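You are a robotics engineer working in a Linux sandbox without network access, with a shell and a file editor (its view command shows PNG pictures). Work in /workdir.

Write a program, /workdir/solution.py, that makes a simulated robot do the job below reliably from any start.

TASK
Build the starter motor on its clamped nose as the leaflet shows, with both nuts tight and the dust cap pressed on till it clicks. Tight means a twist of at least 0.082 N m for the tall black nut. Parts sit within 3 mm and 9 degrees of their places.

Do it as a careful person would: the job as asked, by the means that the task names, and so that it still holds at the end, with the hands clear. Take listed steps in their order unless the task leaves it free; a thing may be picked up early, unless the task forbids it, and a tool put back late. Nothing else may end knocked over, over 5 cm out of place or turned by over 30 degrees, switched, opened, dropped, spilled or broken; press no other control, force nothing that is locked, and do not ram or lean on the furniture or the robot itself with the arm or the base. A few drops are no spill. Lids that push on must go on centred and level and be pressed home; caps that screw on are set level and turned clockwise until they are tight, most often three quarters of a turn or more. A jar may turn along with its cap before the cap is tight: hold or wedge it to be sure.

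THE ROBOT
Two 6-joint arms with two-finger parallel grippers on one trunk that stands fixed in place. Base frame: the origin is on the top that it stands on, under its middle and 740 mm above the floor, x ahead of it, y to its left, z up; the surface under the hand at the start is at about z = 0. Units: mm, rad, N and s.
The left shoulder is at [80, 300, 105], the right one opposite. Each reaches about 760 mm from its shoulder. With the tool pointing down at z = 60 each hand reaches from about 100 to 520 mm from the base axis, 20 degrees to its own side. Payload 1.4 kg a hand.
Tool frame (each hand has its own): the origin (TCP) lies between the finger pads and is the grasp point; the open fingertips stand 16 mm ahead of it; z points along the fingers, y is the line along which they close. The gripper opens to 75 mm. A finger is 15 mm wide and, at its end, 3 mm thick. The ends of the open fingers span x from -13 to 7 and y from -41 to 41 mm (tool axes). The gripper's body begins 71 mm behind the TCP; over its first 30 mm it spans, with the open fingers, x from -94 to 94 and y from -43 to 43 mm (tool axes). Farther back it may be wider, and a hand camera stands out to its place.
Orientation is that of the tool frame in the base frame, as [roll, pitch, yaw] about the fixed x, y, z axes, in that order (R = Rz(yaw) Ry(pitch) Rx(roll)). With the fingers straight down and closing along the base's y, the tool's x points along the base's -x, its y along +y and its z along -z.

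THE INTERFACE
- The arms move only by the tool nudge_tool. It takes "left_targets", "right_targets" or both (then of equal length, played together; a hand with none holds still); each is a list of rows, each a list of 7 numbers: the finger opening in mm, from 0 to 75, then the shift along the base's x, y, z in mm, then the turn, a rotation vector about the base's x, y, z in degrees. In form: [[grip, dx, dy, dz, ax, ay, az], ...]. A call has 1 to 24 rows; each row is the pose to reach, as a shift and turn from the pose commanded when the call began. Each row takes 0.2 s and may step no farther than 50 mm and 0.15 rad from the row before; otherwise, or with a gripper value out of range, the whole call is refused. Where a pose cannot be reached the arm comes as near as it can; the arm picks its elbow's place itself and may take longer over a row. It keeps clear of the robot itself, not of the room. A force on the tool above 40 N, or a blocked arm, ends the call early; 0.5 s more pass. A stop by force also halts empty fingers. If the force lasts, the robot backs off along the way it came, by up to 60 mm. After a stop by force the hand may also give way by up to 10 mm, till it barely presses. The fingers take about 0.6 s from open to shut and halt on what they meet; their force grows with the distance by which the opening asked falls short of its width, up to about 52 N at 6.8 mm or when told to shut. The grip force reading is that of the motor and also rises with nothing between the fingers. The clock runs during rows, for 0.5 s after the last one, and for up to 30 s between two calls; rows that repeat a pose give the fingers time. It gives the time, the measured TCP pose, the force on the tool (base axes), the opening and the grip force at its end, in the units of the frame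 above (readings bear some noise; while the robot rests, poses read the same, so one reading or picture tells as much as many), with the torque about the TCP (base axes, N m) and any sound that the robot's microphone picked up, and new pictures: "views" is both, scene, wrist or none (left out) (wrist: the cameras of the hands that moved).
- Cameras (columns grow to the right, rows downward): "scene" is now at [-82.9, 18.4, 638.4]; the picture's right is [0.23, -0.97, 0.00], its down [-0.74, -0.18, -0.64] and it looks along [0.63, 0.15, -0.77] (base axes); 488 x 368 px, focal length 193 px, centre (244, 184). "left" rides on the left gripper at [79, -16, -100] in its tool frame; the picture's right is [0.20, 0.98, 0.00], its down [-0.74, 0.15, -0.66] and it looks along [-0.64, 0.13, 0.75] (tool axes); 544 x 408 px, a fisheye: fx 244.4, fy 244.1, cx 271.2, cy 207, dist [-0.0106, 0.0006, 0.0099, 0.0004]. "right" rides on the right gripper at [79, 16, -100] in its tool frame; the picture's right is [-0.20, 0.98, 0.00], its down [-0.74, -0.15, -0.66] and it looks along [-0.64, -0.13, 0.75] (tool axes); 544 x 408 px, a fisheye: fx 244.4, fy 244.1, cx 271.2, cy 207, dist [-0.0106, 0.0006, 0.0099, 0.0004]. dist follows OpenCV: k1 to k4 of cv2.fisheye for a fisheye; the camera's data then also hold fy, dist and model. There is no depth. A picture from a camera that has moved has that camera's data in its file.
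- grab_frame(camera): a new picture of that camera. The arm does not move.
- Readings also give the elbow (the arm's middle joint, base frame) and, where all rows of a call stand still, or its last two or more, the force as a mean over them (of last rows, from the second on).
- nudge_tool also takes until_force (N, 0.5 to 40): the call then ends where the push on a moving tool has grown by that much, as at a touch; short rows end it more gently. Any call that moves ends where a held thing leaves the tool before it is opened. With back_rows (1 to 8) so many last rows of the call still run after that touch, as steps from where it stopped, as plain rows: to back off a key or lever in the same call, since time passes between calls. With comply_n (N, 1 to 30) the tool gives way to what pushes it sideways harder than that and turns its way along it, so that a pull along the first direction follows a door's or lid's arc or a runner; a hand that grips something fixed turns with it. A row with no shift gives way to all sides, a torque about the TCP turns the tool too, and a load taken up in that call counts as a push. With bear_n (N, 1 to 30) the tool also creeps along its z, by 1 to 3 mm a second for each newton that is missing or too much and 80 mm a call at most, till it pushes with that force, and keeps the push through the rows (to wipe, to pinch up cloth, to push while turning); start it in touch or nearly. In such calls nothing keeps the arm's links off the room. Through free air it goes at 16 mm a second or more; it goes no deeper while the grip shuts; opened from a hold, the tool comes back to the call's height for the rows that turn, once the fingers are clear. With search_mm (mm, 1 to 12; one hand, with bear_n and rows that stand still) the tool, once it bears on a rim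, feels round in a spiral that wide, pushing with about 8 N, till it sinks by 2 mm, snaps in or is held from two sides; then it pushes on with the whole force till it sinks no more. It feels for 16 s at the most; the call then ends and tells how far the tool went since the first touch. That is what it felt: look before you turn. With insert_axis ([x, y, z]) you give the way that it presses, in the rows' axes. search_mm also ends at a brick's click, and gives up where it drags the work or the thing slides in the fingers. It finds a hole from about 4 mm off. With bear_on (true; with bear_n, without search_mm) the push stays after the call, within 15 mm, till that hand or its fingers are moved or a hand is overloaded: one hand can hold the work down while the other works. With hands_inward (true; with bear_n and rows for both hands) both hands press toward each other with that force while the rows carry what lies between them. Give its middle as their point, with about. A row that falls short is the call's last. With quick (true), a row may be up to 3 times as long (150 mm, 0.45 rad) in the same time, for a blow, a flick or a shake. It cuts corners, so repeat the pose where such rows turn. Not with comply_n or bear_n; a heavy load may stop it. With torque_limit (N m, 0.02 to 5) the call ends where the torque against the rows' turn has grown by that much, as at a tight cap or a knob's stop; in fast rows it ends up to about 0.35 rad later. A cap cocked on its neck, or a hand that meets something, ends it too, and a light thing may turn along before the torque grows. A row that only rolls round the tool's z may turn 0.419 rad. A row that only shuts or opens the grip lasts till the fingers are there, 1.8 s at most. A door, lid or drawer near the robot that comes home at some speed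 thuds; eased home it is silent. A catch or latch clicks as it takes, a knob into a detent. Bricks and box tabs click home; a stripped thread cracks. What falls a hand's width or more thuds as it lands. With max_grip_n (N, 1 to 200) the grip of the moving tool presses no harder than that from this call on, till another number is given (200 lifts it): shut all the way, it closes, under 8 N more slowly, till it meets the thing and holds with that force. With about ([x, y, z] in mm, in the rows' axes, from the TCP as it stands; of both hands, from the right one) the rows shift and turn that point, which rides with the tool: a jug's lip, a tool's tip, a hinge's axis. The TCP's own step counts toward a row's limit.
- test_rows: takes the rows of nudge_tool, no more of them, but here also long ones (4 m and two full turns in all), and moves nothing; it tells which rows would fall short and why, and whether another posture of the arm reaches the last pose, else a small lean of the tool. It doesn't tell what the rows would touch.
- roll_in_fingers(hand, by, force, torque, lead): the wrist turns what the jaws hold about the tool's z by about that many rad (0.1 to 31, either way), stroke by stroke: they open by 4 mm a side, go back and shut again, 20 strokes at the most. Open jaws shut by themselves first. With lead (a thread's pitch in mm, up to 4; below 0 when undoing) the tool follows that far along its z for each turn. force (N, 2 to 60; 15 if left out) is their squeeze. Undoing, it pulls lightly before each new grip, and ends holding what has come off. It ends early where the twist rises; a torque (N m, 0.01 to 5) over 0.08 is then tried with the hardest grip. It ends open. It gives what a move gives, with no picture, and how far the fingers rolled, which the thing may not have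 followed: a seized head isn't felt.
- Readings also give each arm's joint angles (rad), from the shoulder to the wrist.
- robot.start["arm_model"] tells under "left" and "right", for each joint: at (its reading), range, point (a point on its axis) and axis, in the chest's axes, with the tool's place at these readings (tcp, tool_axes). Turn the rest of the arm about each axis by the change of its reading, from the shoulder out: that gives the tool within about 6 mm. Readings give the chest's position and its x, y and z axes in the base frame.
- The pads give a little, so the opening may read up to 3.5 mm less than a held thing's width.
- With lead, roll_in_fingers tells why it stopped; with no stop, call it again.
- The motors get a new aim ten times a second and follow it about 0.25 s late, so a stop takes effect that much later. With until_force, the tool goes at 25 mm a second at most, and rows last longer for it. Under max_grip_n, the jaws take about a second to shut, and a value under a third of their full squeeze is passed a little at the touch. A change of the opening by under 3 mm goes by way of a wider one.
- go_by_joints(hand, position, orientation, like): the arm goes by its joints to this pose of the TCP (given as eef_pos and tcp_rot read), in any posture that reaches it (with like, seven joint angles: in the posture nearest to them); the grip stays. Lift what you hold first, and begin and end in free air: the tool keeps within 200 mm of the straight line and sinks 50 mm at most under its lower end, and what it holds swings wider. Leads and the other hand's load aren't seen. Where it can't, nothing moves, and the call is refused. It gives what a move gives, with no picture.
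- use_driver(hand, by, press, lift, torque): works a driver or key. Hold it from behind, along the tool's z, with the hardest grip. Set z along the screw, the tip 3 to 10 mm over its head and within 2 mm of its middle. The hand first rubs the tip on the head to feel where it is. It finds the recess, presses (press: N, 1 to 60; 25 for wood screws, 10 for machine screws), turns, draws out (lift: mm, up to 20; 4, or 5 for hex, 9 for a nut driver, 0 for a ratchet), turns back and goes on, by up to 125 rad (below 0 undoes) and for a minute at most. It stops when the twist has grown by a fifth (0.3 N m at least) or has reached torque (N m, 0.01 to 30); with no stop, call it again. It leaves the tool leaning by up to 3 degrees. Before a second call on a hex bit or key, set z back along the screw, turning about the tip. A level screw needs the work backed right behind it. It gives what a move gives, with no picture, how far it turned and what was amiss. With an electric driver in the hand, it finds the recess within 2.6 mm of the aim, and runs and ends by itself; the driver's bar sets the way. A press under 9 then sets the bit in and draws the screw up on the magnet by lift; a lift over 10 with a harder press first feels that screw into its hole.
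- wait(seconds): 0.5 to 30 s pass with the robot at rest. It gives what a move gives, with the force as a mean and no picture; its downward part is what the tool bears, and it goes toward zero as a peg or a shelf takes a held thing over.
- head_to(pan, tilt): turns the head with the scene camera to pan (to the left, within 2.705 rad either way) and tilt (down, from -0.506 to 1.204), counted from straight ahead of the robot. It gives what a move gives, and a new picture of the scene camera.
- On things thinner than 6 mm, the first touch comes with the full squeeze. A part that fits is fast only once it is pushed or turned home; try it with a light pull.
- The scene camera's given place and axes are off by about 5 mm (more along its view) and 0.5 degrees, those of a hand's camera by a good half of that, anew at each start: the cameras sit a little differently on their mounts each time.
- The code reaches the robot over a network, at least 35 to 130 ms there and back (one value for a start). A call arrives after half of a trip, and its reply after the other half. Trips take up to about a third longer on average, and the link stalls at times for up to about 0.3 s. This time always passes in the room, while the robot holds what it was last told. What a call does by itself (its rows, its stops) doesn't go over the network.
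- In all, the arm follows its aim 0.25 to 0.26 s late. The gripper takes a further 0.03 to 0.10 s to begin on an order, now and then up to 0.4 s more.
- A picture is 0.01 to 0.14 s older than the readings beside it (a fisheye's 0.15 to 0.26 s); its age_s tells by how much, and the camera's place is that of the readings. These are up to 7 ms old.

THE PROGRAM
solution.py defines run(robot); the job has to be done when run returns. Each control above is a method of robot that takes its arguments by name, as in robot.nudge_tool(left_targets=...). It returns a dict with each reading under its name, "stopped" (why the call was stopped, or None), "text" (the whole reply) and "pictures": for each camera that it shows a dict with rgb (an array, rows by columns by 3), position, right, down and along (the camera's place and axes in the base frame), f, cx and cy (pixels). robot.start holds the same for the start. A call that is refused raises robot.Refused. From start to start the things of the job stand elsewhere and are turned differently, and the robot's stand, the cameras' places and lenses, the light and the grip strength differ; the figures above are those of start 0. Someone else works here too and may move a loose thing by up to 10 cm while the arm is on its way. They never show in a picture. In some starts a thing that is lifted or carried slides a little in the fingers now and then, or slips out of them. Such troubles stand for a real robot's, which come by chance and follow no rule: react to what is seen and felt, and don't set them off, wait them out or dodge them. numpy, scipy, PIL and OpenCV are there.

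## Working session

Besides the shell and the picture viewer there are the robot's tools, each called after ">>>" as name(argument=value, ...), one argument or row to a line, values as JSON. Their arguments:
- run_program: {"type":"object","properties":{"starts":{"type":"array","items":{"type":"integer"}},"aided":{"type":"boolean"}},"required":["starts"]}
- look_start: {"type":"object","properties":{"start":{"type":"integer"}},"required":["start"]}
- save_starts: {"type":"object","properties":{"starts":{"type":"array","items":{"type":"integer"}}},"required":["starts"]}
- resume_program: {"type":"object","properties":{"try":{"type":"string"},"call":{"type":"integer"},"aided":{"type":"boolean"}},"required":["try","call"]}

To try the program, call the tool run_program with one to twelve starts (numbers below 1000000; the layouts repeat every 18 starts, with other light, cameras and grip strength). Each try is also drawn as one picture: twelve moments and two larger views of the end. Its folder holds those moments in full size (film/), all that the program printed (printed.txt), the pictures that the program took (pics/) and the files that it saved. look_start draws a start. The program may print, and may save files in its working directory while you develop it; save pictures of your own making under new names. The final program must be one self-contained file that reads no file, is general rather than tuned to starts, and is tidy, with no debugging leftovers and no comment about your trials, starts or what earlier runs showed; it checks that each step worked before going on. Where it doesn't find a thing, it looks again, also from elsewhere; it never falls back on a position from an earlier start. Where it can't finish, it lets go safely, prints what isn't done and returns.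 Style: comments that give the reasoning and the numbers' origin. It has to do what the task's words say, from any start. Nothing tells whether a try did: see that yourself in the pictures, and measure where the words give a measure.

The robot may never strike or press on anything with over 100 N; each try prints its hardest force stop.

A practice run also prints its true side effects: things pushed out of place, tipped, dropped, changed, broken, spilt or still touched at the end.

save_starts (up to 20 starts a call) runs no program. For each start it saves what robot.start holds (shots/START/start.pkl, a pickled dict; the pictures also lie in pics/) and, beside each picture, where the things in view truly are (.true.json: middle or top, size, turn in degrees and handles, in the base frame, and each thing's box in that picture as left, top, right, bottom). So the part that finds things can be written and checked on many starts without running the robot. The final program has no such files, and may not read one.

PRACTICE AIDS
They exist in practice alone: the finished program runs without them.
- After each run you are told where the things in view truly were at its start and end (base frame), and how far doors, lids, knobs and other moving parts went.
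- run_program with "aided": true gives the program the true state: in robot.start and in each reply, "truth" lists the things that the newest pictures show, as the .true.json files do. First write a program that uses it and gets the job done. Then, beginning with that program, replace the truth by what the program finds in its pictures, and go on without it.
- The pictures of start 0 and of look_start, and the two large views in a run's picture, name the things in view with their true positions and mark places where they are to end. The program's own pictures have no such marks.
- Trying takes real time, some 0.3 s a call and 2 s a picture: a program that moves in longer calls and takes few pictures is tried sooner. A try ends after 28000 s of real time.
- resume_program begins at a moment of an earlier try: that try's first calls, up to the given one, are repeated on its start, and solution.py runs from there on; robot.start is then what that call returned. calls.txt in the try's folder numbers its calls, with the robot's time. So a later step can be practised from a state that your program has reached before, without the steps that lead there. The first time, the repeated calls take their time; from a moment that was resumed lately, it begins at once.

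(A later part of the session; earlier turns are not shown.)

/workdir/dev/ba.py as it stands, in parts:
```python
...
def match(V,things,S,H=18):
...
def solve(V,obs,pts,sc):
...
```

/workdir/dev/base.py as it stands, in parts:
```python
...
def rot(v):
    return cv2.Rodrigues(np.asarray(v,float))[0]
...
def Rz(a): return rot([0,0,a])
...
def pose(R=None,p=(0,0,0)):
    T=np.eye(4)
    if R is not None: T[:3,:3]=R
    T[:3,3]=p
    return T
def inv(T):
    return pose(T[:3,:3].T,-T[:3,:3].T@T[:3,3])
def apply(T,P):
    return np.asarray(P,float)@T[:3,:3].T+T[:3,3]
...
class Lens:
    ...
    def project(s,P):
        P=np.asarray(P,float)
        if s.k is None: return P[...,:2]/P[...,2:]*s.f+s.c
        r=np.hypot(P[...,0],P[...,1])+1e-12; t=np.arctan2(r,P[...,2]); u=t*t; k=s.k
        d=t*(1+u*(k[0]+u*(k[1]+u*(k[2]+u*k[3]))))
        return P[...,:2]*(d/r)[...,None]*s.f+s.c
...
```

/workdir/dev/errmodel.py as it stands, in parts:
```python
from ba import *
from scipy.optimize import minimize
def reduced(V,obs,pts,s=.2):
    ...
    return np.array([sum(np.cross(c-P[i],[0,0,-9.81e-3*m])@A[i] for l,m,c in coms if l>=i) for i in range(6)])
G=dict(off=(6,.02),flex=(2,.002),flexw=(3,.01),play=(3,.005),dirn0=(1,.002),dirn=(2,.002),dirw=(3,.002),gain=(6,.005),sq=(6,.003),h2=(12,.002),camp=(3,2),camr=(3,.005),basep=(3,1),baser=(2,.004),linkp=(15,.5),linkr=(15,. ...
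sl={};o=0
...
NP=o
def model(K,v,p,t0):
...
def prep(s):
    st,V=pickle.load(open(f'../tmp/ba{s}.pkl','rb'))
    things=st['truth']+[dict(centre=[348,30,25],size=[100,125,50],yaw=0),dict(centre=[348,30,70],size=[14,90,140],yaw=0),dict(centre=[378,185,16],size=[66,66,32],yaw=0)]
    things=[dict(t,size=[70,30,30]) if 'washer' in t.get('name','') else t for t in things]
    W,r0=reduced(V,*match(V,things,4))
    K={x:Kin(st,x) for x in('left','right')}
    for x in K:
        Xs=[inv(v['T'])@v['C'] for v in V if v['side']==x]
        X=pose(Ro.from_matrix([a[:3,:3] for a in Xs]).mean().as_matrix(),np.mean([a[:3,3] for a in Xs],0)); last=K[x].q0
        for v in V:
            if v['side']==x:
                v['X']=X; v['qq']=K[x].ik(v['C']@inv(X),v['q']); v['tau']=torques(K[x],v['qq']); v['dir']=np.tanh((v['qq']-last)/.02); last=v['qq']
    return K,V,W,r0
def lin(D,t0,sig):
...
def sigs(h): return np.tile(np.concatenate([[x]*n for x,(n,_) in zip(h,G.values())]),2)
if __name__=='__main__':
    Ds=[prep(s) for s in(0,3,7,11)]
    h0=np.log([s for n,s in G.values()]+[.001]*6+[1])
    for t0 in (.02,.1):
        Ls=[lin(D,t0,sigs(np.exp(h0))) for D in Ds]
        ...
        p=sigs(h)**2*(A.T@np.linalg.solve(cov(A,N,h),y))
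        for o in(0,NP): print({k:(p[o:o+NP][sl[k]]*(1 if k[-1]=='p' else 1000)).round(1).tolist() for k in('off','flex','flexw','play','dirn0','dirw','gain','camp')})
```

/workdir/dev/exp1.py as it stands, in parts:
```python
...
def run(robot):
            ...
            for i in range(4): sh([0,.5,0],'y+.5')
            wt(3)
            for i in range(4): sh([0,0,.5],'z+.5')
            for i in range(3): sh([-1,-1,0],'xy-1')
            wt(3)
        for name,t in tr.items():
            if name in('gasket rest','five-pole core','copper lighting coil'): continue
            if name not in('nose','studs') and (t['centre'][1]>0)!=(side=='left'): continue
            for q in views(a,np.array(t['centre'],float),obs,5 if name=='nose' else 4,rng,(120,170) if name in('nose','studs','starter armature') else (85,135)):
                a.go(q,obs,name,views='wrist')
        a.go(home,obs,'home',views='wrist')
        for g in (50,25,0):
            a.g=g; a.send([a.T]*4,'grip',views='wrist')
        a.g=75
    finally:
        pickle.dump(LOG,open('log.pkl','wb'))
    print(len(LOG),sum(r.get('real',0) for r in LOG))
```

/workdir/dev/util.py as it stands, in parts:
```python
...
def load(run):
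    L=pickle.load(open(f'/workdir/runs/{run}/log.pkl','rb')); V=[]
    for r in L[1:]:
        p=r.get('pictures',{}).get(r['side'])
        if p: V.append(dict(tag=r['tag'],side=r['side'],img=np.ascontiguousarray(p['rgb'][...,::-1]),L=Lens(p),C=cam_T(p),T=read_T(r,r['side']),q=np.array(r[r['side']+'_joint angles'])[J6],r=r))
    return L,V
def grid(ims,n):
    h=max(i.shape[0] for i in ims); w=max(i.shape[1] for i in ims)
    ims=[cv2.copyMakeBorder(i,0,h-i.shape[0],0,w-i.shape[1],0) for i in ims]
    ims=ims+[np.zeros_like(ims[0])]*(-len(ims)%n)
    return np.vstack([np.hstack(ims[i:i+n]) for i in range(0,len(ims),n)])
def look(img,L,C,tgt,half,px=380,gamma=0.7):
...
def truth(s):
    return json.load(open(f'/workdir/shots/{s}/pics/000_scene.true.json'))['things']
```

```bash
cd /workdir/dev; cat > refine_poses.py <<'EOF'
from errmodel import *
h=np.array([.024,.0008,.0034,.0029,.0013,.0003,.0006,.001,.001,.0002,2.2,.002,1.5,.01,.03,.0005,.0024,.0009,.0003,.0015,.0006,.0009,.86])
for s in(0,3,7,11):
    D=prep(s); K,V,W,r0=D; A,y,N=lin(D,.1,sigs(h)); nn=np.tile(h[-7:-1],len(V))
    al=np.linalg.solve((A*sigs(h)**2)@A.T+(N*nn**2)@N.T+h[-1]**2*np.eye(len(A)),y)
    p=sigs(h)**2*(A.T@al); n=(nn**2*(N.T@al)).reshape(-1,6)
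    for i,v in enumerate(V):
        o=NP*(v['side']=='right'); w=dict(v,qq=v['qq']+n[i]); v['E']=model(K[v['side']],w,p[o:o+NP],.1); v['p']=p[o:o+NP]
        v['Xt']=v['X']@pose(rot(v['p'][sl['camr']]),v['p'][sl['camp']])
    print(s,[(p[o:o+NP][sl['basep']].round(1),p[o:o+NP][sl['baser']].round(4)) for o in(0,NP)])
    if s==11: print(np.c_[[v['dir'][0] for v in V],(n[:,0]+[v['p'][sl['dirn0']][0]*v['dir'][0] for v in V])*1000].round(1).T)
    pickle.dump(V,open(f'../tmp/V{s}.pkl','wb'))
EOF
python3 refine_poses.py
cat > shp.py <<'EOF'
from util import *
def outline(cs,step=1.0):
    a=np.linspace(0,2*np.pi,181)[:-1]+1e-3; n=np.c_[np.cos(a),np.sin(a)]; cs=np.array(cs,float)
    i=(n@cs[:,:2].T+cs[:,2]).argmax(1); P=cs[i,:2]+cs[i,2:]*n
    P=P[np.linalg.norm(P-np.roll(P,1,0),axis=1)>1e-6]
    return P
def resample(P,step=1.0):
    Q=np.vstack([P,P[:1]]); d=np.diff(Q,axis=0); l=np.linalg.norm(d,axis=1); s=np.r_[0,np.cumsum(l)]
    n=max(16,int(s[-1]/step/8)*8); t=(np.arange(n)+.5)*s[-1]/n; i=np.searchsorted(s,t)-1
    return Q[i]+d[i]*((t-s[i])/l[i])[:,None],d[i]/l[i][:,None]
class Prism:
    def __init__(s,cs,z0,z1,holes=(),rings=(),bottom=True):
        if np.isscalar(cs): cs=[(0,0,cs)]
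        s.poly=outline(cs); s.z0=z0; s.z1=z1; s.holes=[(0,0,h) if np.isscalar(h) else h for h in holes]; s.sharp=cs[0][2]==0
        d=np.roll(s.poly,-1,0)-s.poly; n=np.c_[d[:,1],-d[:,0]]/np.linalg.norm(d,axis=1)[:,None]
        s.N=np.vstack([np.c_[n,0*n[:,0]],[0,0,1],[0,0,-1]]); s.D=np.r_[(n*s.poly).sum(1),z1,-z0]
        P=[];Tn=[]
        for c,zs in [(s.poly,(z0,z1) if bottom else (z1,))]+[(outline([h]),(z0,z1)) for h in s.holes]+[(outline([(0,0,r)]),(z1,)) for r in rings]:
            p,t=resample(c)
            for z in zs: P.append(np.c_[p,np.full(len(p),z)]); Tn.append(np.c_[t,0*t[:,0]])
        s.P=np.vstack(P); s.T=np.vstack(Tn)
    def edges(s,eye):
        if s.sharp: c=s.poly
        else:
            d=s.poly-eye[:2]; m=d.mean(0); a=np.arctan2(m[0]*d[:,1]-m[1]*d[:,0],d@m); c=s.poly[[a.argmin(),a.argmax()]]
        n=int((s.z1-s.z0)/3+.37)*3; z=s.z0+(np.arange(n)+.5)/max(n,1)*(s.z1-s.z0)
        V=np.c_[np.repeat(c,n,0),np.tile(z,len(c))]
        return np.vstack([s.P,V]),np.vstack([s.T,np.tile([0,0,1.],(len(V),1))])
    def hides(s,P,eye):
        a=P@s.N.T-s.D+.03; b=(eye-P)@s.N.T
        with np.errstate(all='ignore'): t=-a/b
        t0=np.where(b<0,t,0).max(1).clip(0); t1=np.where(b>0,t,1).min(1); h=t0<t1
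        for x,y,r in s.holes:
            h&=~np.all([np.linalg.norm((P+(eye-P)*t[:,None])[:,:2]-(x,y),axis=1)<r+.03 for t in(t0,t1)],0)
        return h
def all_edges(S,eye):
    e=[s.edges(eye) for s in S]; return np.vstack([x[0] for x in e]),np.vstack([x[1] for x in e])
def visible(S,P,eye): return ~np.any([s.hides(P,eye) for s in S],0)
def box(x0,x1,y0,y1,a=0): return [(*(Rz(a)[:2,:2]@(x,y)),0) for x in(x0,x1) for y in(y0,y1)]
def dia(R,a,r): return [(0,0,R),(a,0,r),(-a,0,r)]
def two(a,r): return [(a,0,r),(-a,0,r)]
M={
'large black bearing':(dict(R=13,h=10,r=5.3,s0=7.3,s1=11),lambda R,h,r,s0,s1:[Prism(R,0,h,[r],[s0,s1])]),
'small blue bearing':(dict(R=11,h=9,r=4.3,s0=6,s1=9),lambda R,h,r,s0,s1:[Prism(R,0,h,[r],[s0,s1])]),
'green starter gasket':(dict(R=28,a=36,e=7.5,z0=11,z1=13,r=20.5,b=36,s=3.8),lambda R,a,e,z0,z1,r,b,s:[Prism(dia(R,a,e),z0,z1,[r]+two(b,s))]),
'black magnet can':(dict(R=27,h=50,r=20),lambda R,h,r:[Prism(R,0,h,[r])]),
'brown brush plate':(dict(R=28.4,a=36,e=7.5,t=3,r=11.5,b=36,s=3.8,h=9,w=4.6,W=6.1,x0=13,x1=23.5,x2=25),lambda R,a,e,t,r,b,s,h,w,W,x0,x1,x2:[Prism(dia(R,a,e),0,t,[r]+two(b,s))]+[Prism(box(*B,np.pi/4+k*np.pi/2),t,h) for k in range(4) for B in((x0,x2,w,W),(x0,x2,-W,-w),(x1,x2,-W,W))]),
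'alloy end cover':(dict(R=28.4,a=36,e=9,z0=18,z1=24,b=36,s=3.8,Rb=28,Ro=14,Ri=11.6,h=27,zp=21,r=5),lambda R,a,e,z0,z1,b,s,Rb,Ro,Ri,h,zp,r:[Prism(dia(R,a,e),z0,z1,[Ri]+two(b,s)),Prism(Rb,0,zp,[r]),Prism(Ro,z1,h,[Ri])]),
'orange dust cap':(dict(R=16.5,h=14),lambda R,h:[Prism(R,0,h)]),
'carbon brush':(dict(a=6,b=4,h=15),lambda a,b,h:[Prism(box(-a,a,-b,b),0,h)]),
'tall black nut':(dict(R=6.9,h=11,r=3.2),lambda R,h,r:[Prism([(R*np.sin(k*np.pi/3),R*np.cos(k*np.pi/3),0) for k in range(6)],0,h,[r])]),
'steel stud washer':(dict(R=8.3,z0=14,z1=16,r=3.7,p=5,n=2.3,zn=17,zs=3),lambda R,z0,z1,r,p,n,zn,zs:[Prism(R,z0,z1,[r]),Prism(p,zs,z0),Prism(n,z0,zn)]),
'red thrust washer':(dict(R=8.8,z0=14,z1=16,r=4.7,p=5,n=2.3,zn=17,zs=3),lambda R,z0,z1,r,p,n,zn,zs:[Prism(R,z0,z1,[r]),Prism(p,zs,z0),Prism(n,z0,zn)]),
'armature holder':(dict(a=30,h=32,r=5.6),lambda a,h,r:[Prism(box(-a,a,-a,a),0,h,[r])]),
'starter armature':(dict(r0=5,z1=28,R=18.3,z2=60,z3=70,Rc=10.5,z4=86,r1=4,h=107),lambda r0,z1,R,z2,z3,Rc,z4,r1,h:[Prism(r0,0,z1),Prism(R,z1,z2),Prism(Rc,z3,z4,bottom=False),Prism(r1,z4,h)]),
'nose':(dict(A=60,B=45,t=6,Rc=28,zc=18,Rb=24,z0=38,z1=44,R=28.4,a=36,e=9,Ro=19.4,Ri=13.6,h=48,zp=41,r=5.6,b=36,s=3,zs=140,zt=120),lambda A,B,t,Rc,zc,Rb,z0,z1,R,a,e,Ro,Ri,h,zp,r,b,s,zs,zt:[Prism(box(-A,A,-B,B),0,t),Prism(Rc,t,zc),Prism(Rb,zc,zp,[r]),Prism(dia(R,a,e),z0,z1,[Ri+1]),Prism(Ro,z1,h,[Ri+1]),Prism(Ro,zp,h,[Ri])]+[Prism([c],*z) for c in two(b,s) for z in((z1,zt),(zt,zs))]),
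}
def find(img,uv,n,w):
    s=np.arange(-w-1,w+1.01,.5); q=(uv[:,None]+n[:,None]*s[None,:,None]).astype(np.float32)
    p=cv2.remap(img,q[...,0],q[...,1],cv2.INTER_CUBIC); g=np.linalg.norm(p[:,2:]-p[:,:-2],axis=2); s=s[2:-2]
    c=g[:,1:-1]; sc=c*(c>=g[:,2:])*(c>=g[:,:-2])*np.exp(-.5*(s/w/.6)**2); i=sc.argmax(1); k=np.arange(len(i))
    a,b,c=g[k,i],g[k,i+1],g[k,i+2]
    return s[i]+.5*np.clip(.5*(a-c)/(a-2*b+c-1e-6),-1,1),b*(sc.max(1)>0)
VV={s:pickle.load(open(f'/workdir/tmp/V{s}.pkl','rb')) for s in(0,3,7,11)}
def fit(name,init={},fixed=(),ws=(6,5,4,3,3,2,2,1.5,1.5,1.5),show=6,px=280):
    d,f=M[name]; d={**d,**init}; keys=list(d); inst=[]
    for s in VV:
        for t in truth(s)+[dict(name='nose',centre=[348,30,40],yaw=90,size=[90,90,150])]+([dict(name='armature holder',centre=[378,185,16],yaw=90,size=[60,60,32])] if s else []):
            if t['name']==name:
                vs=[]
                for v in VV[s]:
                    c=apply(inv(v['E']),t['centre']); u=v['L'].project(c).astype(int)
                    if np.linalg.norm(c)<(240 if max(t['size'])>50 else 190) and 0<=u[0]<544 and 0<=u[1]<408 and v['mask'][u[1],u[0]]: vs.append(v)
                if len(vs)>1: inst.append((t,vs))
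    x=np.r_[list(d.values()),np.concatenate([[*t['centre'][:2],np.radians(t['yaw'])] for t,_ in inst])].astype(float); x0=x.copy(); nk=len(keys)
    def pr(S,x,j,v):
        T=inv(v['E'])@pose(Rz(x[nk+3*j+2]),[*x[nk+3*j:nk+3*j+2],0]); eye=inv(T)[:3,3]; P,Tn=all_edges(S,eye)
        return v['L'].project(apply(T,P)),P,Tn,T,eye
    for it,w in enumerate(ws):
        S=f(*x[:nk]); SS=[f(*(x[:nk]+1e-4*np.eye(nk)[k])) for k in range(nk)]
        pw=np.r_[[1e6 if(k in fixed or it<2) else 1 for k in keys],np.tile([.01,.01,100],len(inst))]; H=np.diag(pw); g=pw*(x0-x); res=[]
        for j,(t,vs) in enumerate(inst):
            for v in vs:
                uv,P,Tn,T,eye=pr(S,x,j,v); tt=v['L'].project(apply(T,P+.01*Tn))-uv; n=tt[:,::-1]*[1,-1]/np.linalg.norm(tt,axis=1)[:,None]
                u=uv.round().astype(int).clip(0,[543,407]); ok=visible(S,P,eye)&(v['mask'][u[:,1],u[:,0]]>0)
                if ok.sum()<5: continue
                e,st=find(v['img'].astype(np.float32),uv[ok],n[ok],w); J=np.zeros((ok.sum(),len(x)))
                for k in list(range(nk))+[nk+3*j+i for i in range(3)]:
                    u2=pr(SS[k] if k<nk else S,x+1e-4*np.eye(len(x))[k],j,v)[0]
                    if len(u2)==len(uv): J[:,k]=np.clip(((u2-uv)*n).sum(1)[ok]/1e-4,-200,200)*(np.linalg.norm(u2-uv,axis=1)[ok]<.03)
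                wt=st**2/(st**2+15**2)/(1+(e/(w*.3))**2)**2; H+=J.T@(J*wt[:,None]); g+=J.T@(wt*e); res+=list(e[st>15])
        x+=np.linalg.solve(H,g)*1.3
    if len(ws): print(name,sum(len(v) for _,v in inst),'med',np.median(np.abs(res)).round(2),{k:round(float(a),2) for k,a in zip(keys,x)},(x-x0)[nk:].reshape(-1,3)[:4].round(2).tolist())
    S=f(*x[:nk]); out=[]
    for j,(t,vs) in enumerate(inst):
        for v in vs:
            uv,P,Tn,T,eye=pr(S,x,j,v); c=[*x[nk+3*j:nk+3*j+2],t['centre'][2]+(20 if name=='nose' else 0)]
            o,p=look(v['img'],v['L'],v['E'],c,max(t['size'])*.5+5,px); sc=(o.max(2)<8).mean()*600+np.linalg.norm(eye)+(eye[2] if 'starter a' in name else 0)
            for q in p(apply(v['E']@T,P[visible(S,P,eye)])): cv2.circle(o,tuple((q*8).astype(int)),3,(0,255,0) if 'green' not in name else (0,0,255),-1,cv2.LINE_8,3)
            out.append((sc,o))
    return [o for _,o in sorted(out,key=lambda a:a[0])[:show]]
if __name__=='__main__':
    ims=[]
    for n in M:
        if n not in('nose','starter armature'): ims+=fit(n,show=2)
    cv2.imwrite('../tmp/a.png',grid(ims,6))
    cv2.imwrite('../tmp/b.png',grid(fit('nose',ws=(6,5),show=3,px=560)+fit('starter armature',ws=(6,5),show=3,px=560),3))
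EOF
time python3 shp.py
```

```text
0 [(array([ 0.5,  1.7, -0.5]), array([-0.0015, -0.0098])), (array([-0.5, -1.7, -1.1]), array([-0.0027, -0.0058]))]
3 [(array([-0. , -0.1, -1.1]), array([ 0.001 , -0.0133])), (array([ 0. ,  0.1, -1.9]), array([ 0.0031, -0.0201]))]
7 [(array([ 0.5,  0.4, -1.9]), array([ 0.0045, -0.0098])), (array([-0.5, -0.4, -0.6]), array([-0.0025, -0.0148]))]
11 [(array([-0.2,  1.8, -0.4]), array([ 0.0003, -0.0193])), (array([ 0.2, -1.8, -0.4]), array([-0.0037, -0.0107]))]
[[ 0.1  1.  -1.   1.  -1.  -1.   1.   1.  -1.   1.   1.  -1.   1.  -1.   1.   1.  -1.   0.9 -1.   1.  -1.  -0.1  1.  -1.   1.   1.  -1.   1.  -1.   1.   1.  -1.  -1.  -0.7  1.  -1.  -1.  -1.  -1.
  -1.  -1.   1.   1.  -1.  -1.  -1.  -1.   1.  -1.  -1.   1.  -1.  -1.  -1.  -1. ]
 [ 1.  -2.   0.1  0.   2.9  1.1 -1.5 -2.1  1.1 -4.1 -1.   2.2 -1.6  2.6 -0.1 -2.3  0.6 -1.   2.6  0.4 -1.1  0.8  1.4  1.4 -3.3 -2.3  0.3 -3.2 -1.1 -0.5 -1.8  1.5  1.9  0.2 -1.4  0.1  2.9  3.   3.2
  -0.3  0.1 -2.  -3.2  2.2  0.9  3.5  3.  -0.1  2.8  3.2 -0.6  1.1  0.3  0.3 -0.6]]
large black bearing 15 med 0.72 {'R': 12.87, 'h': 9.87, 'r': 5.12, 's0': 7.38, 's1': 10.66} [[-0.21, -0.01, 0.0], [-0.3, 0.17, -0.0], [-0.39, 0.63, 0.0]]
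small blue bearing 20 med 0.67 {'R': 10.73, 'h': 8.95, 'r': 4.14, 's0': 6.28, 's1': 8.46} [[-0.29, 0.35, 0.0], [-0.47, -0.37, 0.0], [-0.81, 0.82, 0.0]]
green starter gasket 30 med 0.41 {'R': 28.04, 'a': 35.94, 'e': 7.69, 'z0': 11.12, 'z1': 12.96, 'r': 20.58, 'b': 36.13, 's': 3.38} [[0.78, 0.25, -0.0], [2.45, -1.09, -0.01], [-0.49, 0.06, -0.01], [-2.17, 2.38, 0.01]]
black magnet can 22 med 0.43 {'R': 26.94, 'h': 49.7, 'r': 20.14} [[0.37, 0.04, 0.0], [1.62, -0.03, 0.08], [-0.15, -0.13, 0.01], [-1.27, 2.98, 0.04]]
brown brush plate 29 med 0.63 {'R': 27.97, 'a': 34.99, 'e': 7.98, 't': 2.57, 'r': 11.46, 'b': 35.87, 's': 3.49, 'h': 8.77, 'w': 4.62, 'W': 5.75, 'x0': 12.63, 'x1': 23.32, 'x2': 24.78} [[0.28, -0.14, -0.0], [0.08, -1.24, -0.01], [-0.22, -0.24, -0.02], [-0.74, 2.34, 0.01]]
alloy end cover 29 med 0.5 {'R': 28.57, 'a': 35.42, 'e': 9.31, 'z0': 19.29, 'z1': 23.26, 'b': 35.91, 's': 3.24, 'Rb': 28.28, 'Ro': 13.42, 'Ri': 11.74, 'h': 26.22, 'zp': 21.78, 'r': 4.55} [[0.22, 0.11, 0.0], [-1.09, -0.63, -0.01], [0.49, 0.43, 0.07], [-1.34, 1.86, 0.0]]
orange dust cap 17 med 0.21 {'R': 16.34, 'h': 13.06} [[0.43, 0.2, 0.0], [-2.9, -1.71, -0.0], [-1.62, 3.09, -0.0]]
carbon brush 39 med 0.25 {'a': 5.81, 'b': 3.83, 'h': 14.6} [[0.37, 0.4, -0.0], [-2.03, -1.51, -0.02], [1.08, -2.21, -0.02], [1.54, 1.13, -0.04]]
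tall black nut 18 med 0.38 {'R': 6.78, 'h': 11.07, 'r': 3.31} [[0.54, 0.39, -0.0], [-1.34, 0.27, -0.01], [-0.14, 0.3, -0.0]]
steel stud washer 59 med 0.6 {'R': 8.27, 'z0': 15.07, 'z1': 15.79, 'r': 3.52, 'p': 5.16, 'n': 2.46, 'zn': 17.03, 'zs': 3.45} [[0.05, -0.29, -0.0], [0.03, -0.24, -0.0], [-1.96, -2.18, -0.0], [1.23, 0.64, -0.0]]
red thrust washer 20 med 0.67 {'R': 8.31, 'z0': 13.65, 'z1': 16.02, 'r': 4.87, 'p': 5.02, 'n': 2.36, 'zn': 17.24, 'zs': 3.14} [[0.37, 0.05, 0.0], [0.24, 0.58, 0.0], [-0.01, -0.49, 0.0]]
armature holder 27 med 0.36 {'a': 30.01, 'h': 31.97, 'r': 5.12} [[0.44, 1.29, 0.02], [0.97, -2.97, -0.01], [-1.25, 0.67, -0.01], [-1.77, 2.82, -0.0]]
nose 42 med 1.8 {'A': 60.0, 'B': 45.0, 't': 6.0, 'Rc': 28.0, 'zc': 18.0, 'Rb': 24.0, 'z0': 38.0, 'z1': 44.0, 'R': 28.4, 'a': 36.0, 'e': 9.0, 'Ro': 19.4, 'Ri': 13.6, 'h': 48.0, 'zp': 41.0, 'r': 5.6, 'b': 36.0, 's': 3.0, 'zs': 140.0, 'zt': 120.0} [[0.1, 0.01, -0.0], [-0.05, -1.06, -0.01], [-0.22, 0.46, -0.01], [-0.15, 0.65, 0.0]]
starter armature 35 med 1.82 {'r0': 5.0, 'z1': 28.0, 'R': 18.3, 'z2': 60.0, 'z3': 70.0, 'Rc': 10.5, 'z4': 86.0, 'r1': 4.0, 'h': 107.0} [[0.15, -0.38, -0.05], [-0.43, -1.12, 0.07], [0.22, -0.04, 0.0], [-1.01, 0.3, -0.04]]
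real	0m27.000s
user	0m40.955s
sys	0m2.573s
```

View /workdir/tmp/a.png

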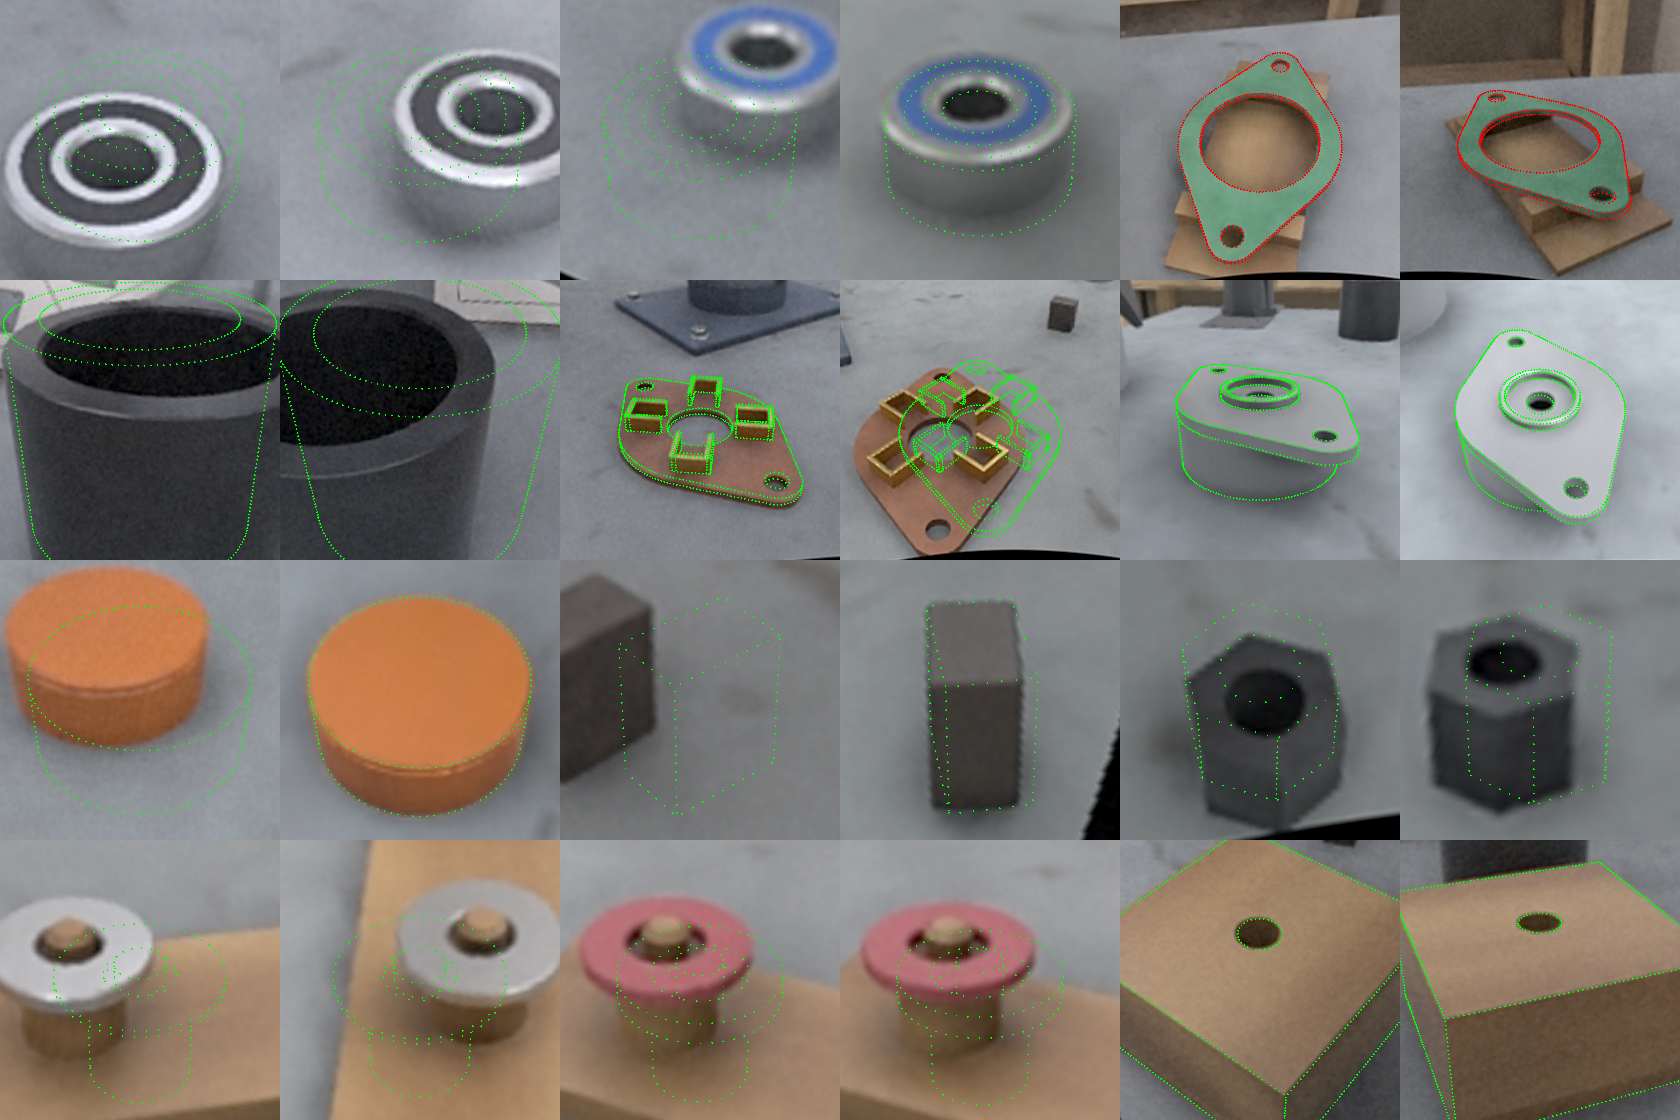

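View /workdir/tmp/b.png

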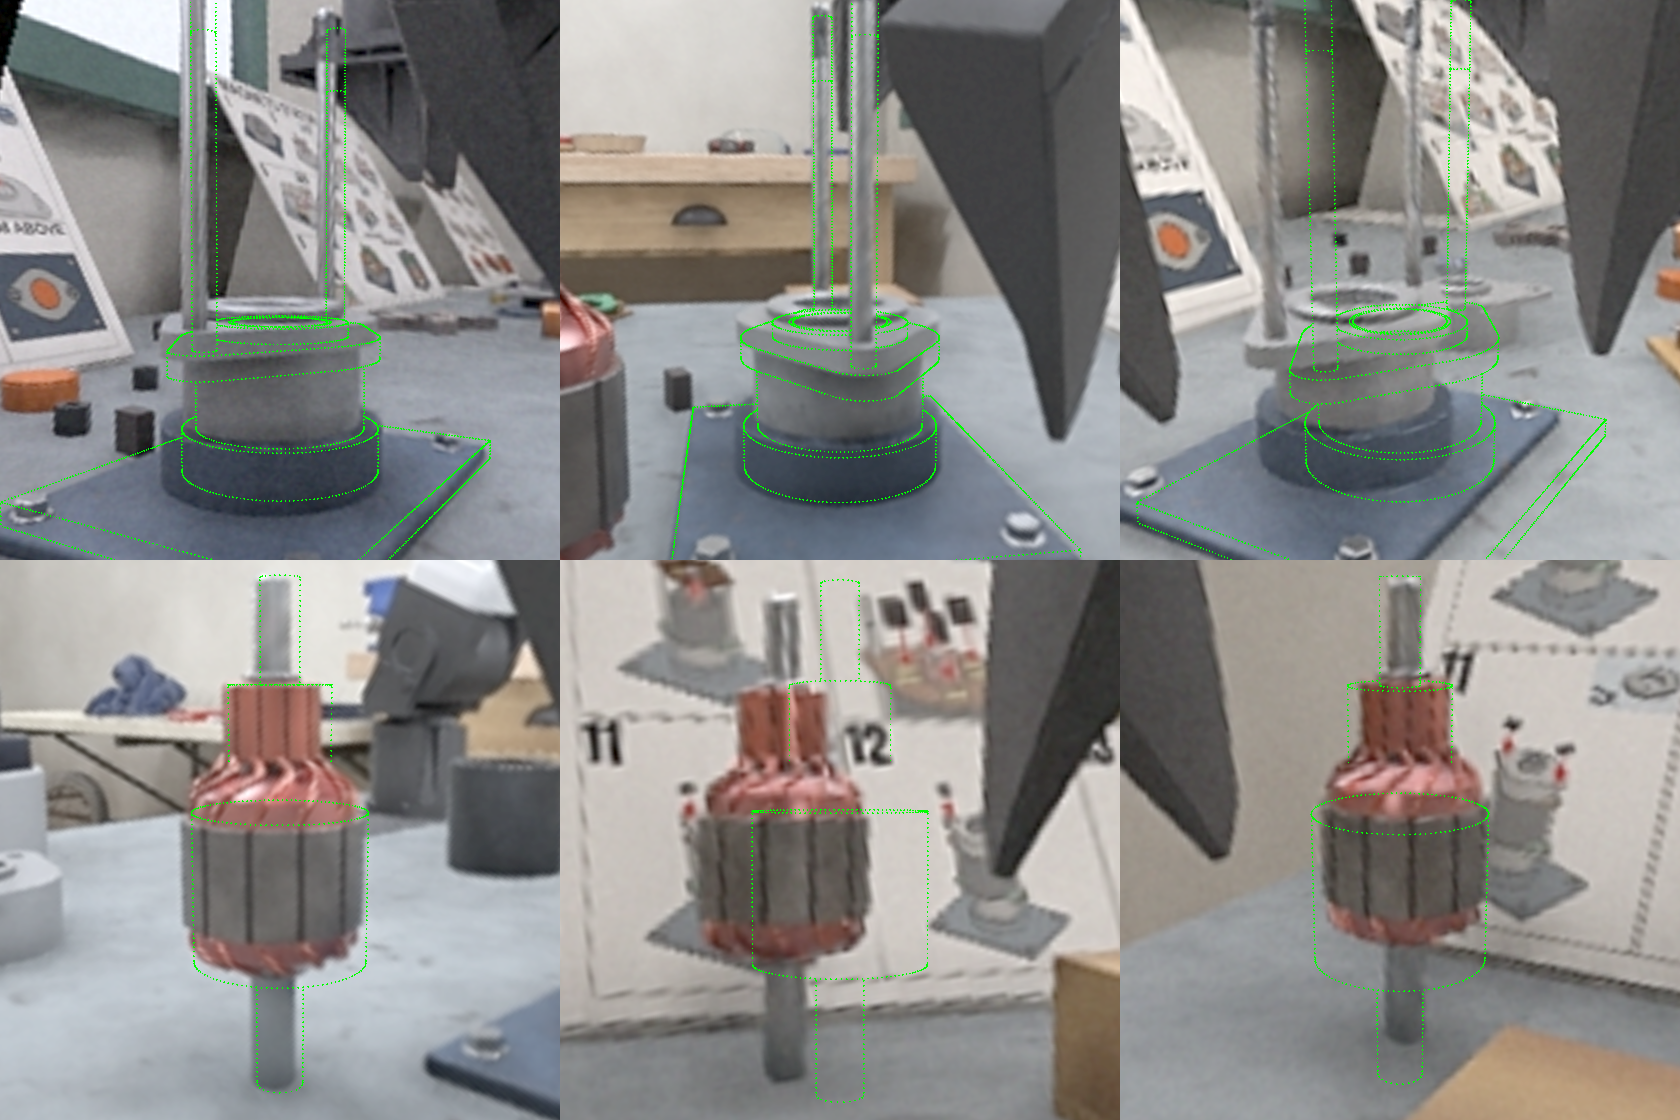

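```bash
cd /workdir/dev; cat > offs.py <<'EOF'
from shp import *
def score(name,t,v,G):
    d,f=M[name]; S=f(**d); T=inv(v['E'])@pose(Rz(np.radians(t['yaw'])),[*t['centre'][:2],0]); eye=inv(T)[:3,3]
    P,Tn=all_edges(S,eye); ok=visible(S,P,eye); P=P[ok];Tn=Tn[ok]; k=max(1,len(P)//120); P=apply(T,P[::k]); Tn=Tn[::k]@T[:3,:3].T
    tt=v['L'].project(P+.01*Tn)-v['L'].project(P); n=tt[:,::-1]*[1,-1]/np.linalg.norm(tt,axis=1)[:,None]
    uv=v['L'].project(P[None]+(G@v['E'][:2,:3])[:,None]).astype(np.float32); im=v['img'].astype(np.float32)*v['mask'][...,None]
    gx,gy=[cv2.remap(cv2.Sobel(im,-1,a,1-a)/8,uv[...,0],uv[...,1],1) for a in(1,0)]
    g=np.linalg.norm(gx*n[None,:,0,None]+gy*n[None,:,1,None],axis=2)
    return (g/(np.sqrt((gx**2+gy**2).sum(2))+8)).mean(1)
G=np.stack(np.meshgrid(*[np.arange(-22,22,.7)]*2),-1).reshape(-1,2); OFF={}
for s in VV:
  for side in('left','right'):
    A=[];B=[]
    for t in truth(s):
        if t['name'] in M and t['name']!='starter armature':
            vs=[]
            for v in VV[s]:
                c=apply(inv(v['E']),t['centre']); u=v['L'].project(c).astype(int)
                if v['side']==side and np.linalg.norm(c)<260 and 0<=u[0]<544 and 0<=u[1]<408 and v['mask'][u[1],u[0]]: vs.append(v)
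            if len(vs)>1:
                sc=np.mean([score(t['name'],t,v,G) for v in vs[:4]],0); A.append(t['centre'][:2]); B.append(G[sc.argmax()])
    A=np.array(A);B=np.array(B); Mx,_=cv2.estimateAffinePartial2D(A,A+B,ransacReprojThreshold=2.5)
    print(s,side,'rot',Mx[1,0].round(4),'scale',Mx[0,0].round(4),'t',Mx[:,2].round(1),'res',np.linalg.norm(A@Mx[:,:2].T+Mx[:,2]-A-B,axis=1).round(1)); OFF[s,side]=Mx
pickle.dump(OFF,open('../tmp/off.pkl','wb'))
EOF
python3 offs.py
```

```text
0 left rot 0.0293 scale 1.0101 t [19.  -5.9] res [4.  1.4 1.2 4.3 7.8 0.6 0.4]
0 right rot -0.0188 scale 0.9934 t [19.1 -0.8] res [0.5 0.3 1.1 0.5 0.5 0.7 0.5 0.4]
3 left rot -0.013 scale 1.0015 t [-1.1  1.8] res [0.6 0.9 0.1 0.6]
3 right rot -0.0109 scale 1.0004 t [-1.1  1.1] res [0.8 0.4 0.5 0.6 0.6 0.3 0.6 0.5 0.6 0.5]
7 left rot 0.0342 scale 0.9951 t [-1.3 -1.1] res [0.6 0.9 0.6 0.7 1.1 0.9]
7 right rot 0.0363 scale 0.995 t [-0.5 -4.1] res [0.8 0.9 0.7 0.8 0.4 0.8 0.3 0.7 0.5]
11 left rot 0.0012 scale 1.0003 t [-2.   2.6] res [0.4 0.6 0.3 0.4 0.2]
11 right rot -0.0 scale 0.9994 t [-1.6  3.2] res [0.1 0.2 0.1 0.7 0.5 0.1 1.  0.2 0.4 0.2]
```

```bash
cd /workdir/dev; python3 - <<'EOF'
s=open('errmodel.py').read()
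s=s.replace("basep=(3,1)","basep=(3,8)").replace("for t0 in (.02,.1)","for t0 in (.1,)")
s=s.replace("W,r0=reduced(V,*match(V,things,4))","""if os.path.exists(f'../tmp/V{s}.pkl'):
        OFF=pickle.load(open('../tmp/off.pkl','rb'))
        for v,w in zip(V,pickle.load(open(f'../tmp/V{s}.pkl','rb'))):
            m=OFF[s,v['side']]; c=np.array([300,150 if v['side']=='left' else -150,0]); R=Rz(m[1,0])
            v['E']=inv(pose(R,np.r_[m[:,:2]@c[:2]+m[:,2],0]-R@c))@w['E']; v['C0']=v['C']; v['C']=v['E'].copy()
        solve(V,*match(V,things,12),.6); solve(V,*match(V,things,5),.3)
        for v in V: v['C']=v['C0']
    W,r0=reduced(V,*match(V,things,4))""").replace("from ba import *","from ba import *\nimport os")
s=s.replace("('off','flex','flexw','play','dirn0','dirw','gain','camp')","('off','flex','flexw','play','basep','baser','camp','camr')")
open('errmodel.py','w').write(s)
s=open('refine_poses.py').read().replace("2.2,.002,1.5,.01","2.2,.002,8,.01").replace("if s==11: print","if 0: print")
open('refine_poses.py','w').write(s)
EOF
python3 errmodel.py; python3 refine_poses.py; python3 offs.py
```

```text
1650 443 med 0.206 inl 0.94
1568 426 med 0.164 inl 0.95
1594 498 med 0.152 inl 0.98
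1506 462 med 0.12 inl 0.98
1279 408 med 0.153 inl 0.99
1234 397 med 0.143 inl 0.98
2046 511 med 0.169 inl 0.98
1920 461 med 0.143 inl 0.97
0.1 1317.16674074397 {'off': 0.0236, 'flex': 0.0007, 'flexw': 0.0036, 'play': 0.002, 'dirn0': 0.0012, 'dirn': 0.0002, 'dirw': 0.0005, 'gain': 0.0002, 'sq': 0.0002, 'h2': 0.0001, 'camp': 2.1955, 'camr': 0.0019, 'basep': 1.6205, 'baser': 0.0113, 'linkp': 0.03, 'linkr': 0.0004, 'n0': 0.0015, 'n1': 0.0007, 'n2': 0.0001, 'n3': 0.0007, 'n4': 0.0007, 'n5': 0.0006, 'obs': 0.7821}
{'off': [-0.9, 5.5, -6.3, -49.7, -7.5, -11.8], 'flex': [0.5, 0.1], 'flexw': [3.8, 2.5, 0.4], 'play': [1.6, 1.6, 1.1], 'basep': [0.0, 1.1, -0.2], 'baser': [-1.0, -12.7], 'camp': [3.5, -1.4, 2.3], 'camr': [1.3, 1.5, 1.0]}
{'off': [-11.0, 5.5, -2.6, -47.8, -44.7, -48.8], 'flex': [0.6, 0.4], 'flexw': [0.5, 1.1, 0.4], 'play': [2.1, 1.9, 1.0], 'basep': [-0.0, -1.1, 0.3], 'baser': [-3.7, -15.4], 'camp': [-1.2, -2.0, 1.7], 'camr': [-1.3, 2.4, 1.9]}
{'off': [9.9, 1.6, 2.6, -19.6, 0.6, -14.9], 'flex': [1.1, 0.3], 'flexw': [4.0, 0.7, 0.1], 'play': [2.4, 1.6, 0.5], 'basep': [-0.2, -0.5, -1.1], 'baser': [-0.8, -16.9], 'camp': [-0.3, -2.4, -2.5], 'camr': [-1.7, 0.2, 0.4]}
{'off': [-2.0, 9.1, 0.9, 14.2, 28.5, 33.3], 'flex': [0.7, 0.1], 'flexw': [4.1, 0.9, 0.4], 'play': [2.8, 2.2, 1.1], 'basep': [0.2, 0.5, -2.5], 'baser': [3.2, -20.3], 'camp': [1.1, 1.5, -0.2], 'camr': [-2.5, -0.3, -0.1]}
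{'off': [-36.3, 4.8, -6.8, 57.6, -15.0, -19.6], 'flex': [0.6, 0.4], 'flexw': [3.6, 0.6, 0.7], 'play': [2.3, 1.5, 2.2], 'basep': [0.6, 0.7, -2.9], 'baser': [5.4, -9.7], 'camp': [2.9, 1.0, 0.3], 'camr': [1.5, -1.0, -1.0]}
{'off': [41.3, 0.9, 5.4, -44.6, 17.4, 18.0], 'flex': [0.9, -0.1], 'flexw': [2.5, -0.5, 0.4], 'play': [1.6, 0.5, 1.2], 'basep': [-0.6, -0.7, -0.4], 'baser': [-0.7, -16.1], 'camp': [-0.4, 1.4, -3.0], 'camr': [-1.5, -0.4, -0.2]}
{'off': [-2.8, 12.4, -8.8, 12.2, -4.6, -41.5], 'flex': [0.7, 0.6], 'flexw': [4.9, 4.2, 0.0], 'play': [1.9, 2.2, 0.1], 'basep': [-0.1, 1.6, -0.7], 'baser': [0.5, -19.7], 'camp': [0.8, 2.6, -5.7], 'camr': [0.5, -0.4, -0.1]}
{'off': [-4.8, 2.3, 1.9, -4.9, -34.1, 35.5], 'flex': [0.6, 0.2], 'flexw': [3.4, -0.2, -0.0], 'play': [2.5, 2.2, -0.1], 'basep': [0.1, -1.6, -0.1], 'baser': [-3.8, -11.2], 'camp': [0.2, -1.3, 3.0], 'camr': [1.4, -2.8, -2.1]}
1650 443 med 0.206 inl 0.94
1568 426 med 0.164 inl 0.95
0 [(array([ 0.6,  1.1, -0.4]), array([-0.0006, -0.0125])), (array([-0.6, -1.1, -0.1]), array([-0.0035, -0.015 ]))]
1594 498 med 0.152 inl 0.98
1506 462 med 0.12 inl 0.98
3 [(array([-1.8, -0.4, -1.1]), array([-0.0003, -0.0159])), (array([ 1.8,  0.4, -2.5]), array([ 0.0032, -0.0203]))]
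1279 408 med 0.153 inl 0.99
1234 397 med 0.143 inl 0.98
7 [(array([ 6.4,  0.5, -3.1]), array([ 0.005 , -0.0096])), (array([-6.4, -0.5, -0.2]), array([-0.0006, -0.0164]))]
2046 511 med 0.169 inl 0.98
1920 461 med 0.143 inl 0.97
11 [(array([-0.7,  1.9, -0.4]), array([ 0.0004, -0.0195])), (array([ 0.7, -1.9, -0.2]), array([-0.0035, -0.0109]))]
0 left rot -0.0021 scale 1.0001 t [12.7  0.9] res [0.3 0.9 0.2 0.6 0.8 0.8 0.4]
0 right rot -0.0003 scale 0.9965 t [13. -0.] res [0.5 0.5 0.9 0.6 0.3 0.3 0.2 0.4]
3 left rot -0.0061 scale 0.9993 t [-0.2  1.5] res [0.4 0.9 0.2 0.7]
3 right rot -0.0055 scale 0.9989 t [-0.5  0.8] res [0.2 0.3 0.7 0.6 0.5 0.2 0.8 0.9 0.5 0.1]
7 left rot 0.0147 scale 0.9973 t [-1.9 -0.1] res [0.4 0.4 0.8 0.2 1.  1.1]
7 right rot 0.0155 scale 0.9978 t [-1.4 -2.3] res [0.4 0.9 0.5 0.9 0.3 0.6 0.7 0.7 0.9]
11 left rot 0.0035 scale 1.0001 t [-1.6  2.8] res [0.6 0.9 0.4 0.3 0.2]
11 right rot 0.0009 scale 1.0001 t [-1.7  3.4] res [0.5 0.4 0.3 0.4 0.6 0.3 0.5 0.7 0.3 0.4]
```

```bash
cd /workdir/dev; python3 - <<'EOF'
from util import *
OFF=pickle.load(open('../tmp/off.pkl','rb'))
for s in(0,3,7,11):
    V=pickle.load(open(f'../tmp/V{s}.pkl','rb'))
    m=(OFF[s,'left']+OFF[s,'right'])/2; c=np.array([330,0,0]); R=Rz(m[1,0])
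    for v in V: v['E']=inv(pose(R,np.r_[m[:,:2]@c[:2]+m[:,2],0]-R@c))@v['E']
    pickle.dump(V,open(f'../tmp/W{s}.pkl','wb'))
s=open('shp.py').read().replace("tmp/V{s}","tmp/W{s}")
s=s.replace("dict(r0=5,z1=28,R=18.3,z2=60,z3=70,Rc=10.5,z4=86,r1=4,h=107)","dict(r0=4.7,z1=35,R=18.3,z2=59,z3=71,Rc=10,z4=86,r1=3.6,h=107)").replace("Prism(r0,0,z1),Prism(R,z1,z2)","Prism(r0,0,z1-7),Prism(R,z1,z2)")
s=s.replace("Rc=28,zc=18,Rb=24,z0=38,z1=44,R=28.4,a=36,e=9,Ro=19.4,Ri=13.6,h=48,zp=41,r=5.6,b=36,s=3,zs=140,zt=120","Rc=30,zc=21,Rb=25,z0=43,z1=49,R=28.4,a=36,e=9,Ro=19.4,Ri=13.6,h=52,zp=46,r=5.6,b=36,s=3,zs=145,zt=128")
open('shp.py','w').write(s)
EOF
cat > t.py <<'EOF'
from shp import *
ims=[]
for n in M:
    if n not in('nose','starter armature'): ims+=fit(n,ws=(4,3,3,3,2,2,2,1.5,1.5,1.5,1.5,1.5),show=1)
cv2.imwrite('../tmp/a.png',grid(ims,6))
ws=(5,4,4,4,4,3,3,3,3,2,2,2,2,1.5,1.5,1.5)
cv2.imwrite('../tmp/b.png',grid(fit('nose',ws=ws,show=30,px=560)[::10]+fit('starter armature',ws=ws,show=3,px=560),3))
EOF
python3 t.py | cut -d'[' -f1
```

```text
large black bearing 14 med 0.2 {'R': 12.34, 'h': 9.99, 'r': 5.54, 's0': 7.17, 's1': 10.72} 
small blue bearing 20 med 0.25 {'R': 10.36, 'h': 9.11, 'r': 4.38, 's0': 6.17, 's1': 8.65} 
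green starter gasket 30 med 0.24 {'R': 28.09, 'a': 35.77, 'e': 7.74, 'z0': 11.02, 'z1': 12.96, 'r': 20.58, 'b': 36.05, 's': 3.39} 
black magnet can 23 med 0.39 {'R': 26.94, 'h': 49.75, 'r': 20.35} 
brown brush plate 28 med 0.32 {'R': 28.59, 'a': 35.85, 'e': 7.71, 't': 2.95, 'r': 10.95, 'b': 36.1, 's': 3.32, 'h': 8.62, 'w': 4.46, 'W': 5.74, 'x0': 12.21, 'x1': 23.25, 'x2': 24.55} 
alloy end cover 28 med 0.34 {'R': 28.59, 'a': 35.73, 'e': 9.19, 'z0': 19.05, 'z1': 23.04, 'b': 35.97, 's': 3.3, 'Rb': 28.51, 'Ro': 13.5, 'Ri': 11.71, 'h': 25.85, 'zp': 23.02, 'r': 4.73} 
orange dust cap 19 med 0.25 {'R': 16.32, 'h': 13.12} 
carbon brush 39 med 0.2 {'a': 5.81, 'b': 3.82, 'h': 14.65} 
tall black nut 16 med 0.19 {'R': 6.9, 'h': 11.15, 'r': 3.15} 
steel stud washer 60 med 0.34 {'R': 8.35, 'z0': 15.45, 'z1': 15.87, 'r': 3.48, 'p': 5.46, 'n': 2.51, 'zn': 17.18, 'zs': 5.12} 
red thrust washer 21 med 0.24 {'R': 8.89, 'z0': 14.09, 'z1': 15.86, 'r': 4.24, 'p': 5.44, 'n': 2.33, 'zn': 17.12, 'zs': 5.16} 
armature holder 28 med 0.25 {'a': 30.05, 'h': 32.12, 'r': 5.12} 
nose 51 med 0.4 {'A': 61.56, 'B': 44.48, 't': 5.45, 'Rc': 29.61, 'zc': 22.16, 'Rb': 23.99, 'z0': 43.97, 'z1': 50.0, 'R': 28.62, 'a': 35.8, 'e': 8.3, 'Ro': 19.12, 'Ri': 13.06, 'h': 52.87, 'zp': 47.91, 'r': 5.13, 'b': 36.16, 's': 2.72, 'zs': 143.62, 'zt': 126.13} 
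starter armature 33 med 0.39 {'r0': 4.66, 'z1': 35.43, 'R': 18.93, 'z2': 58.68, 'z3': 71.0, 'Rc': 9.88, 'z4': 85.76, 'r1': 3.74, 'h': 105.94} 
```

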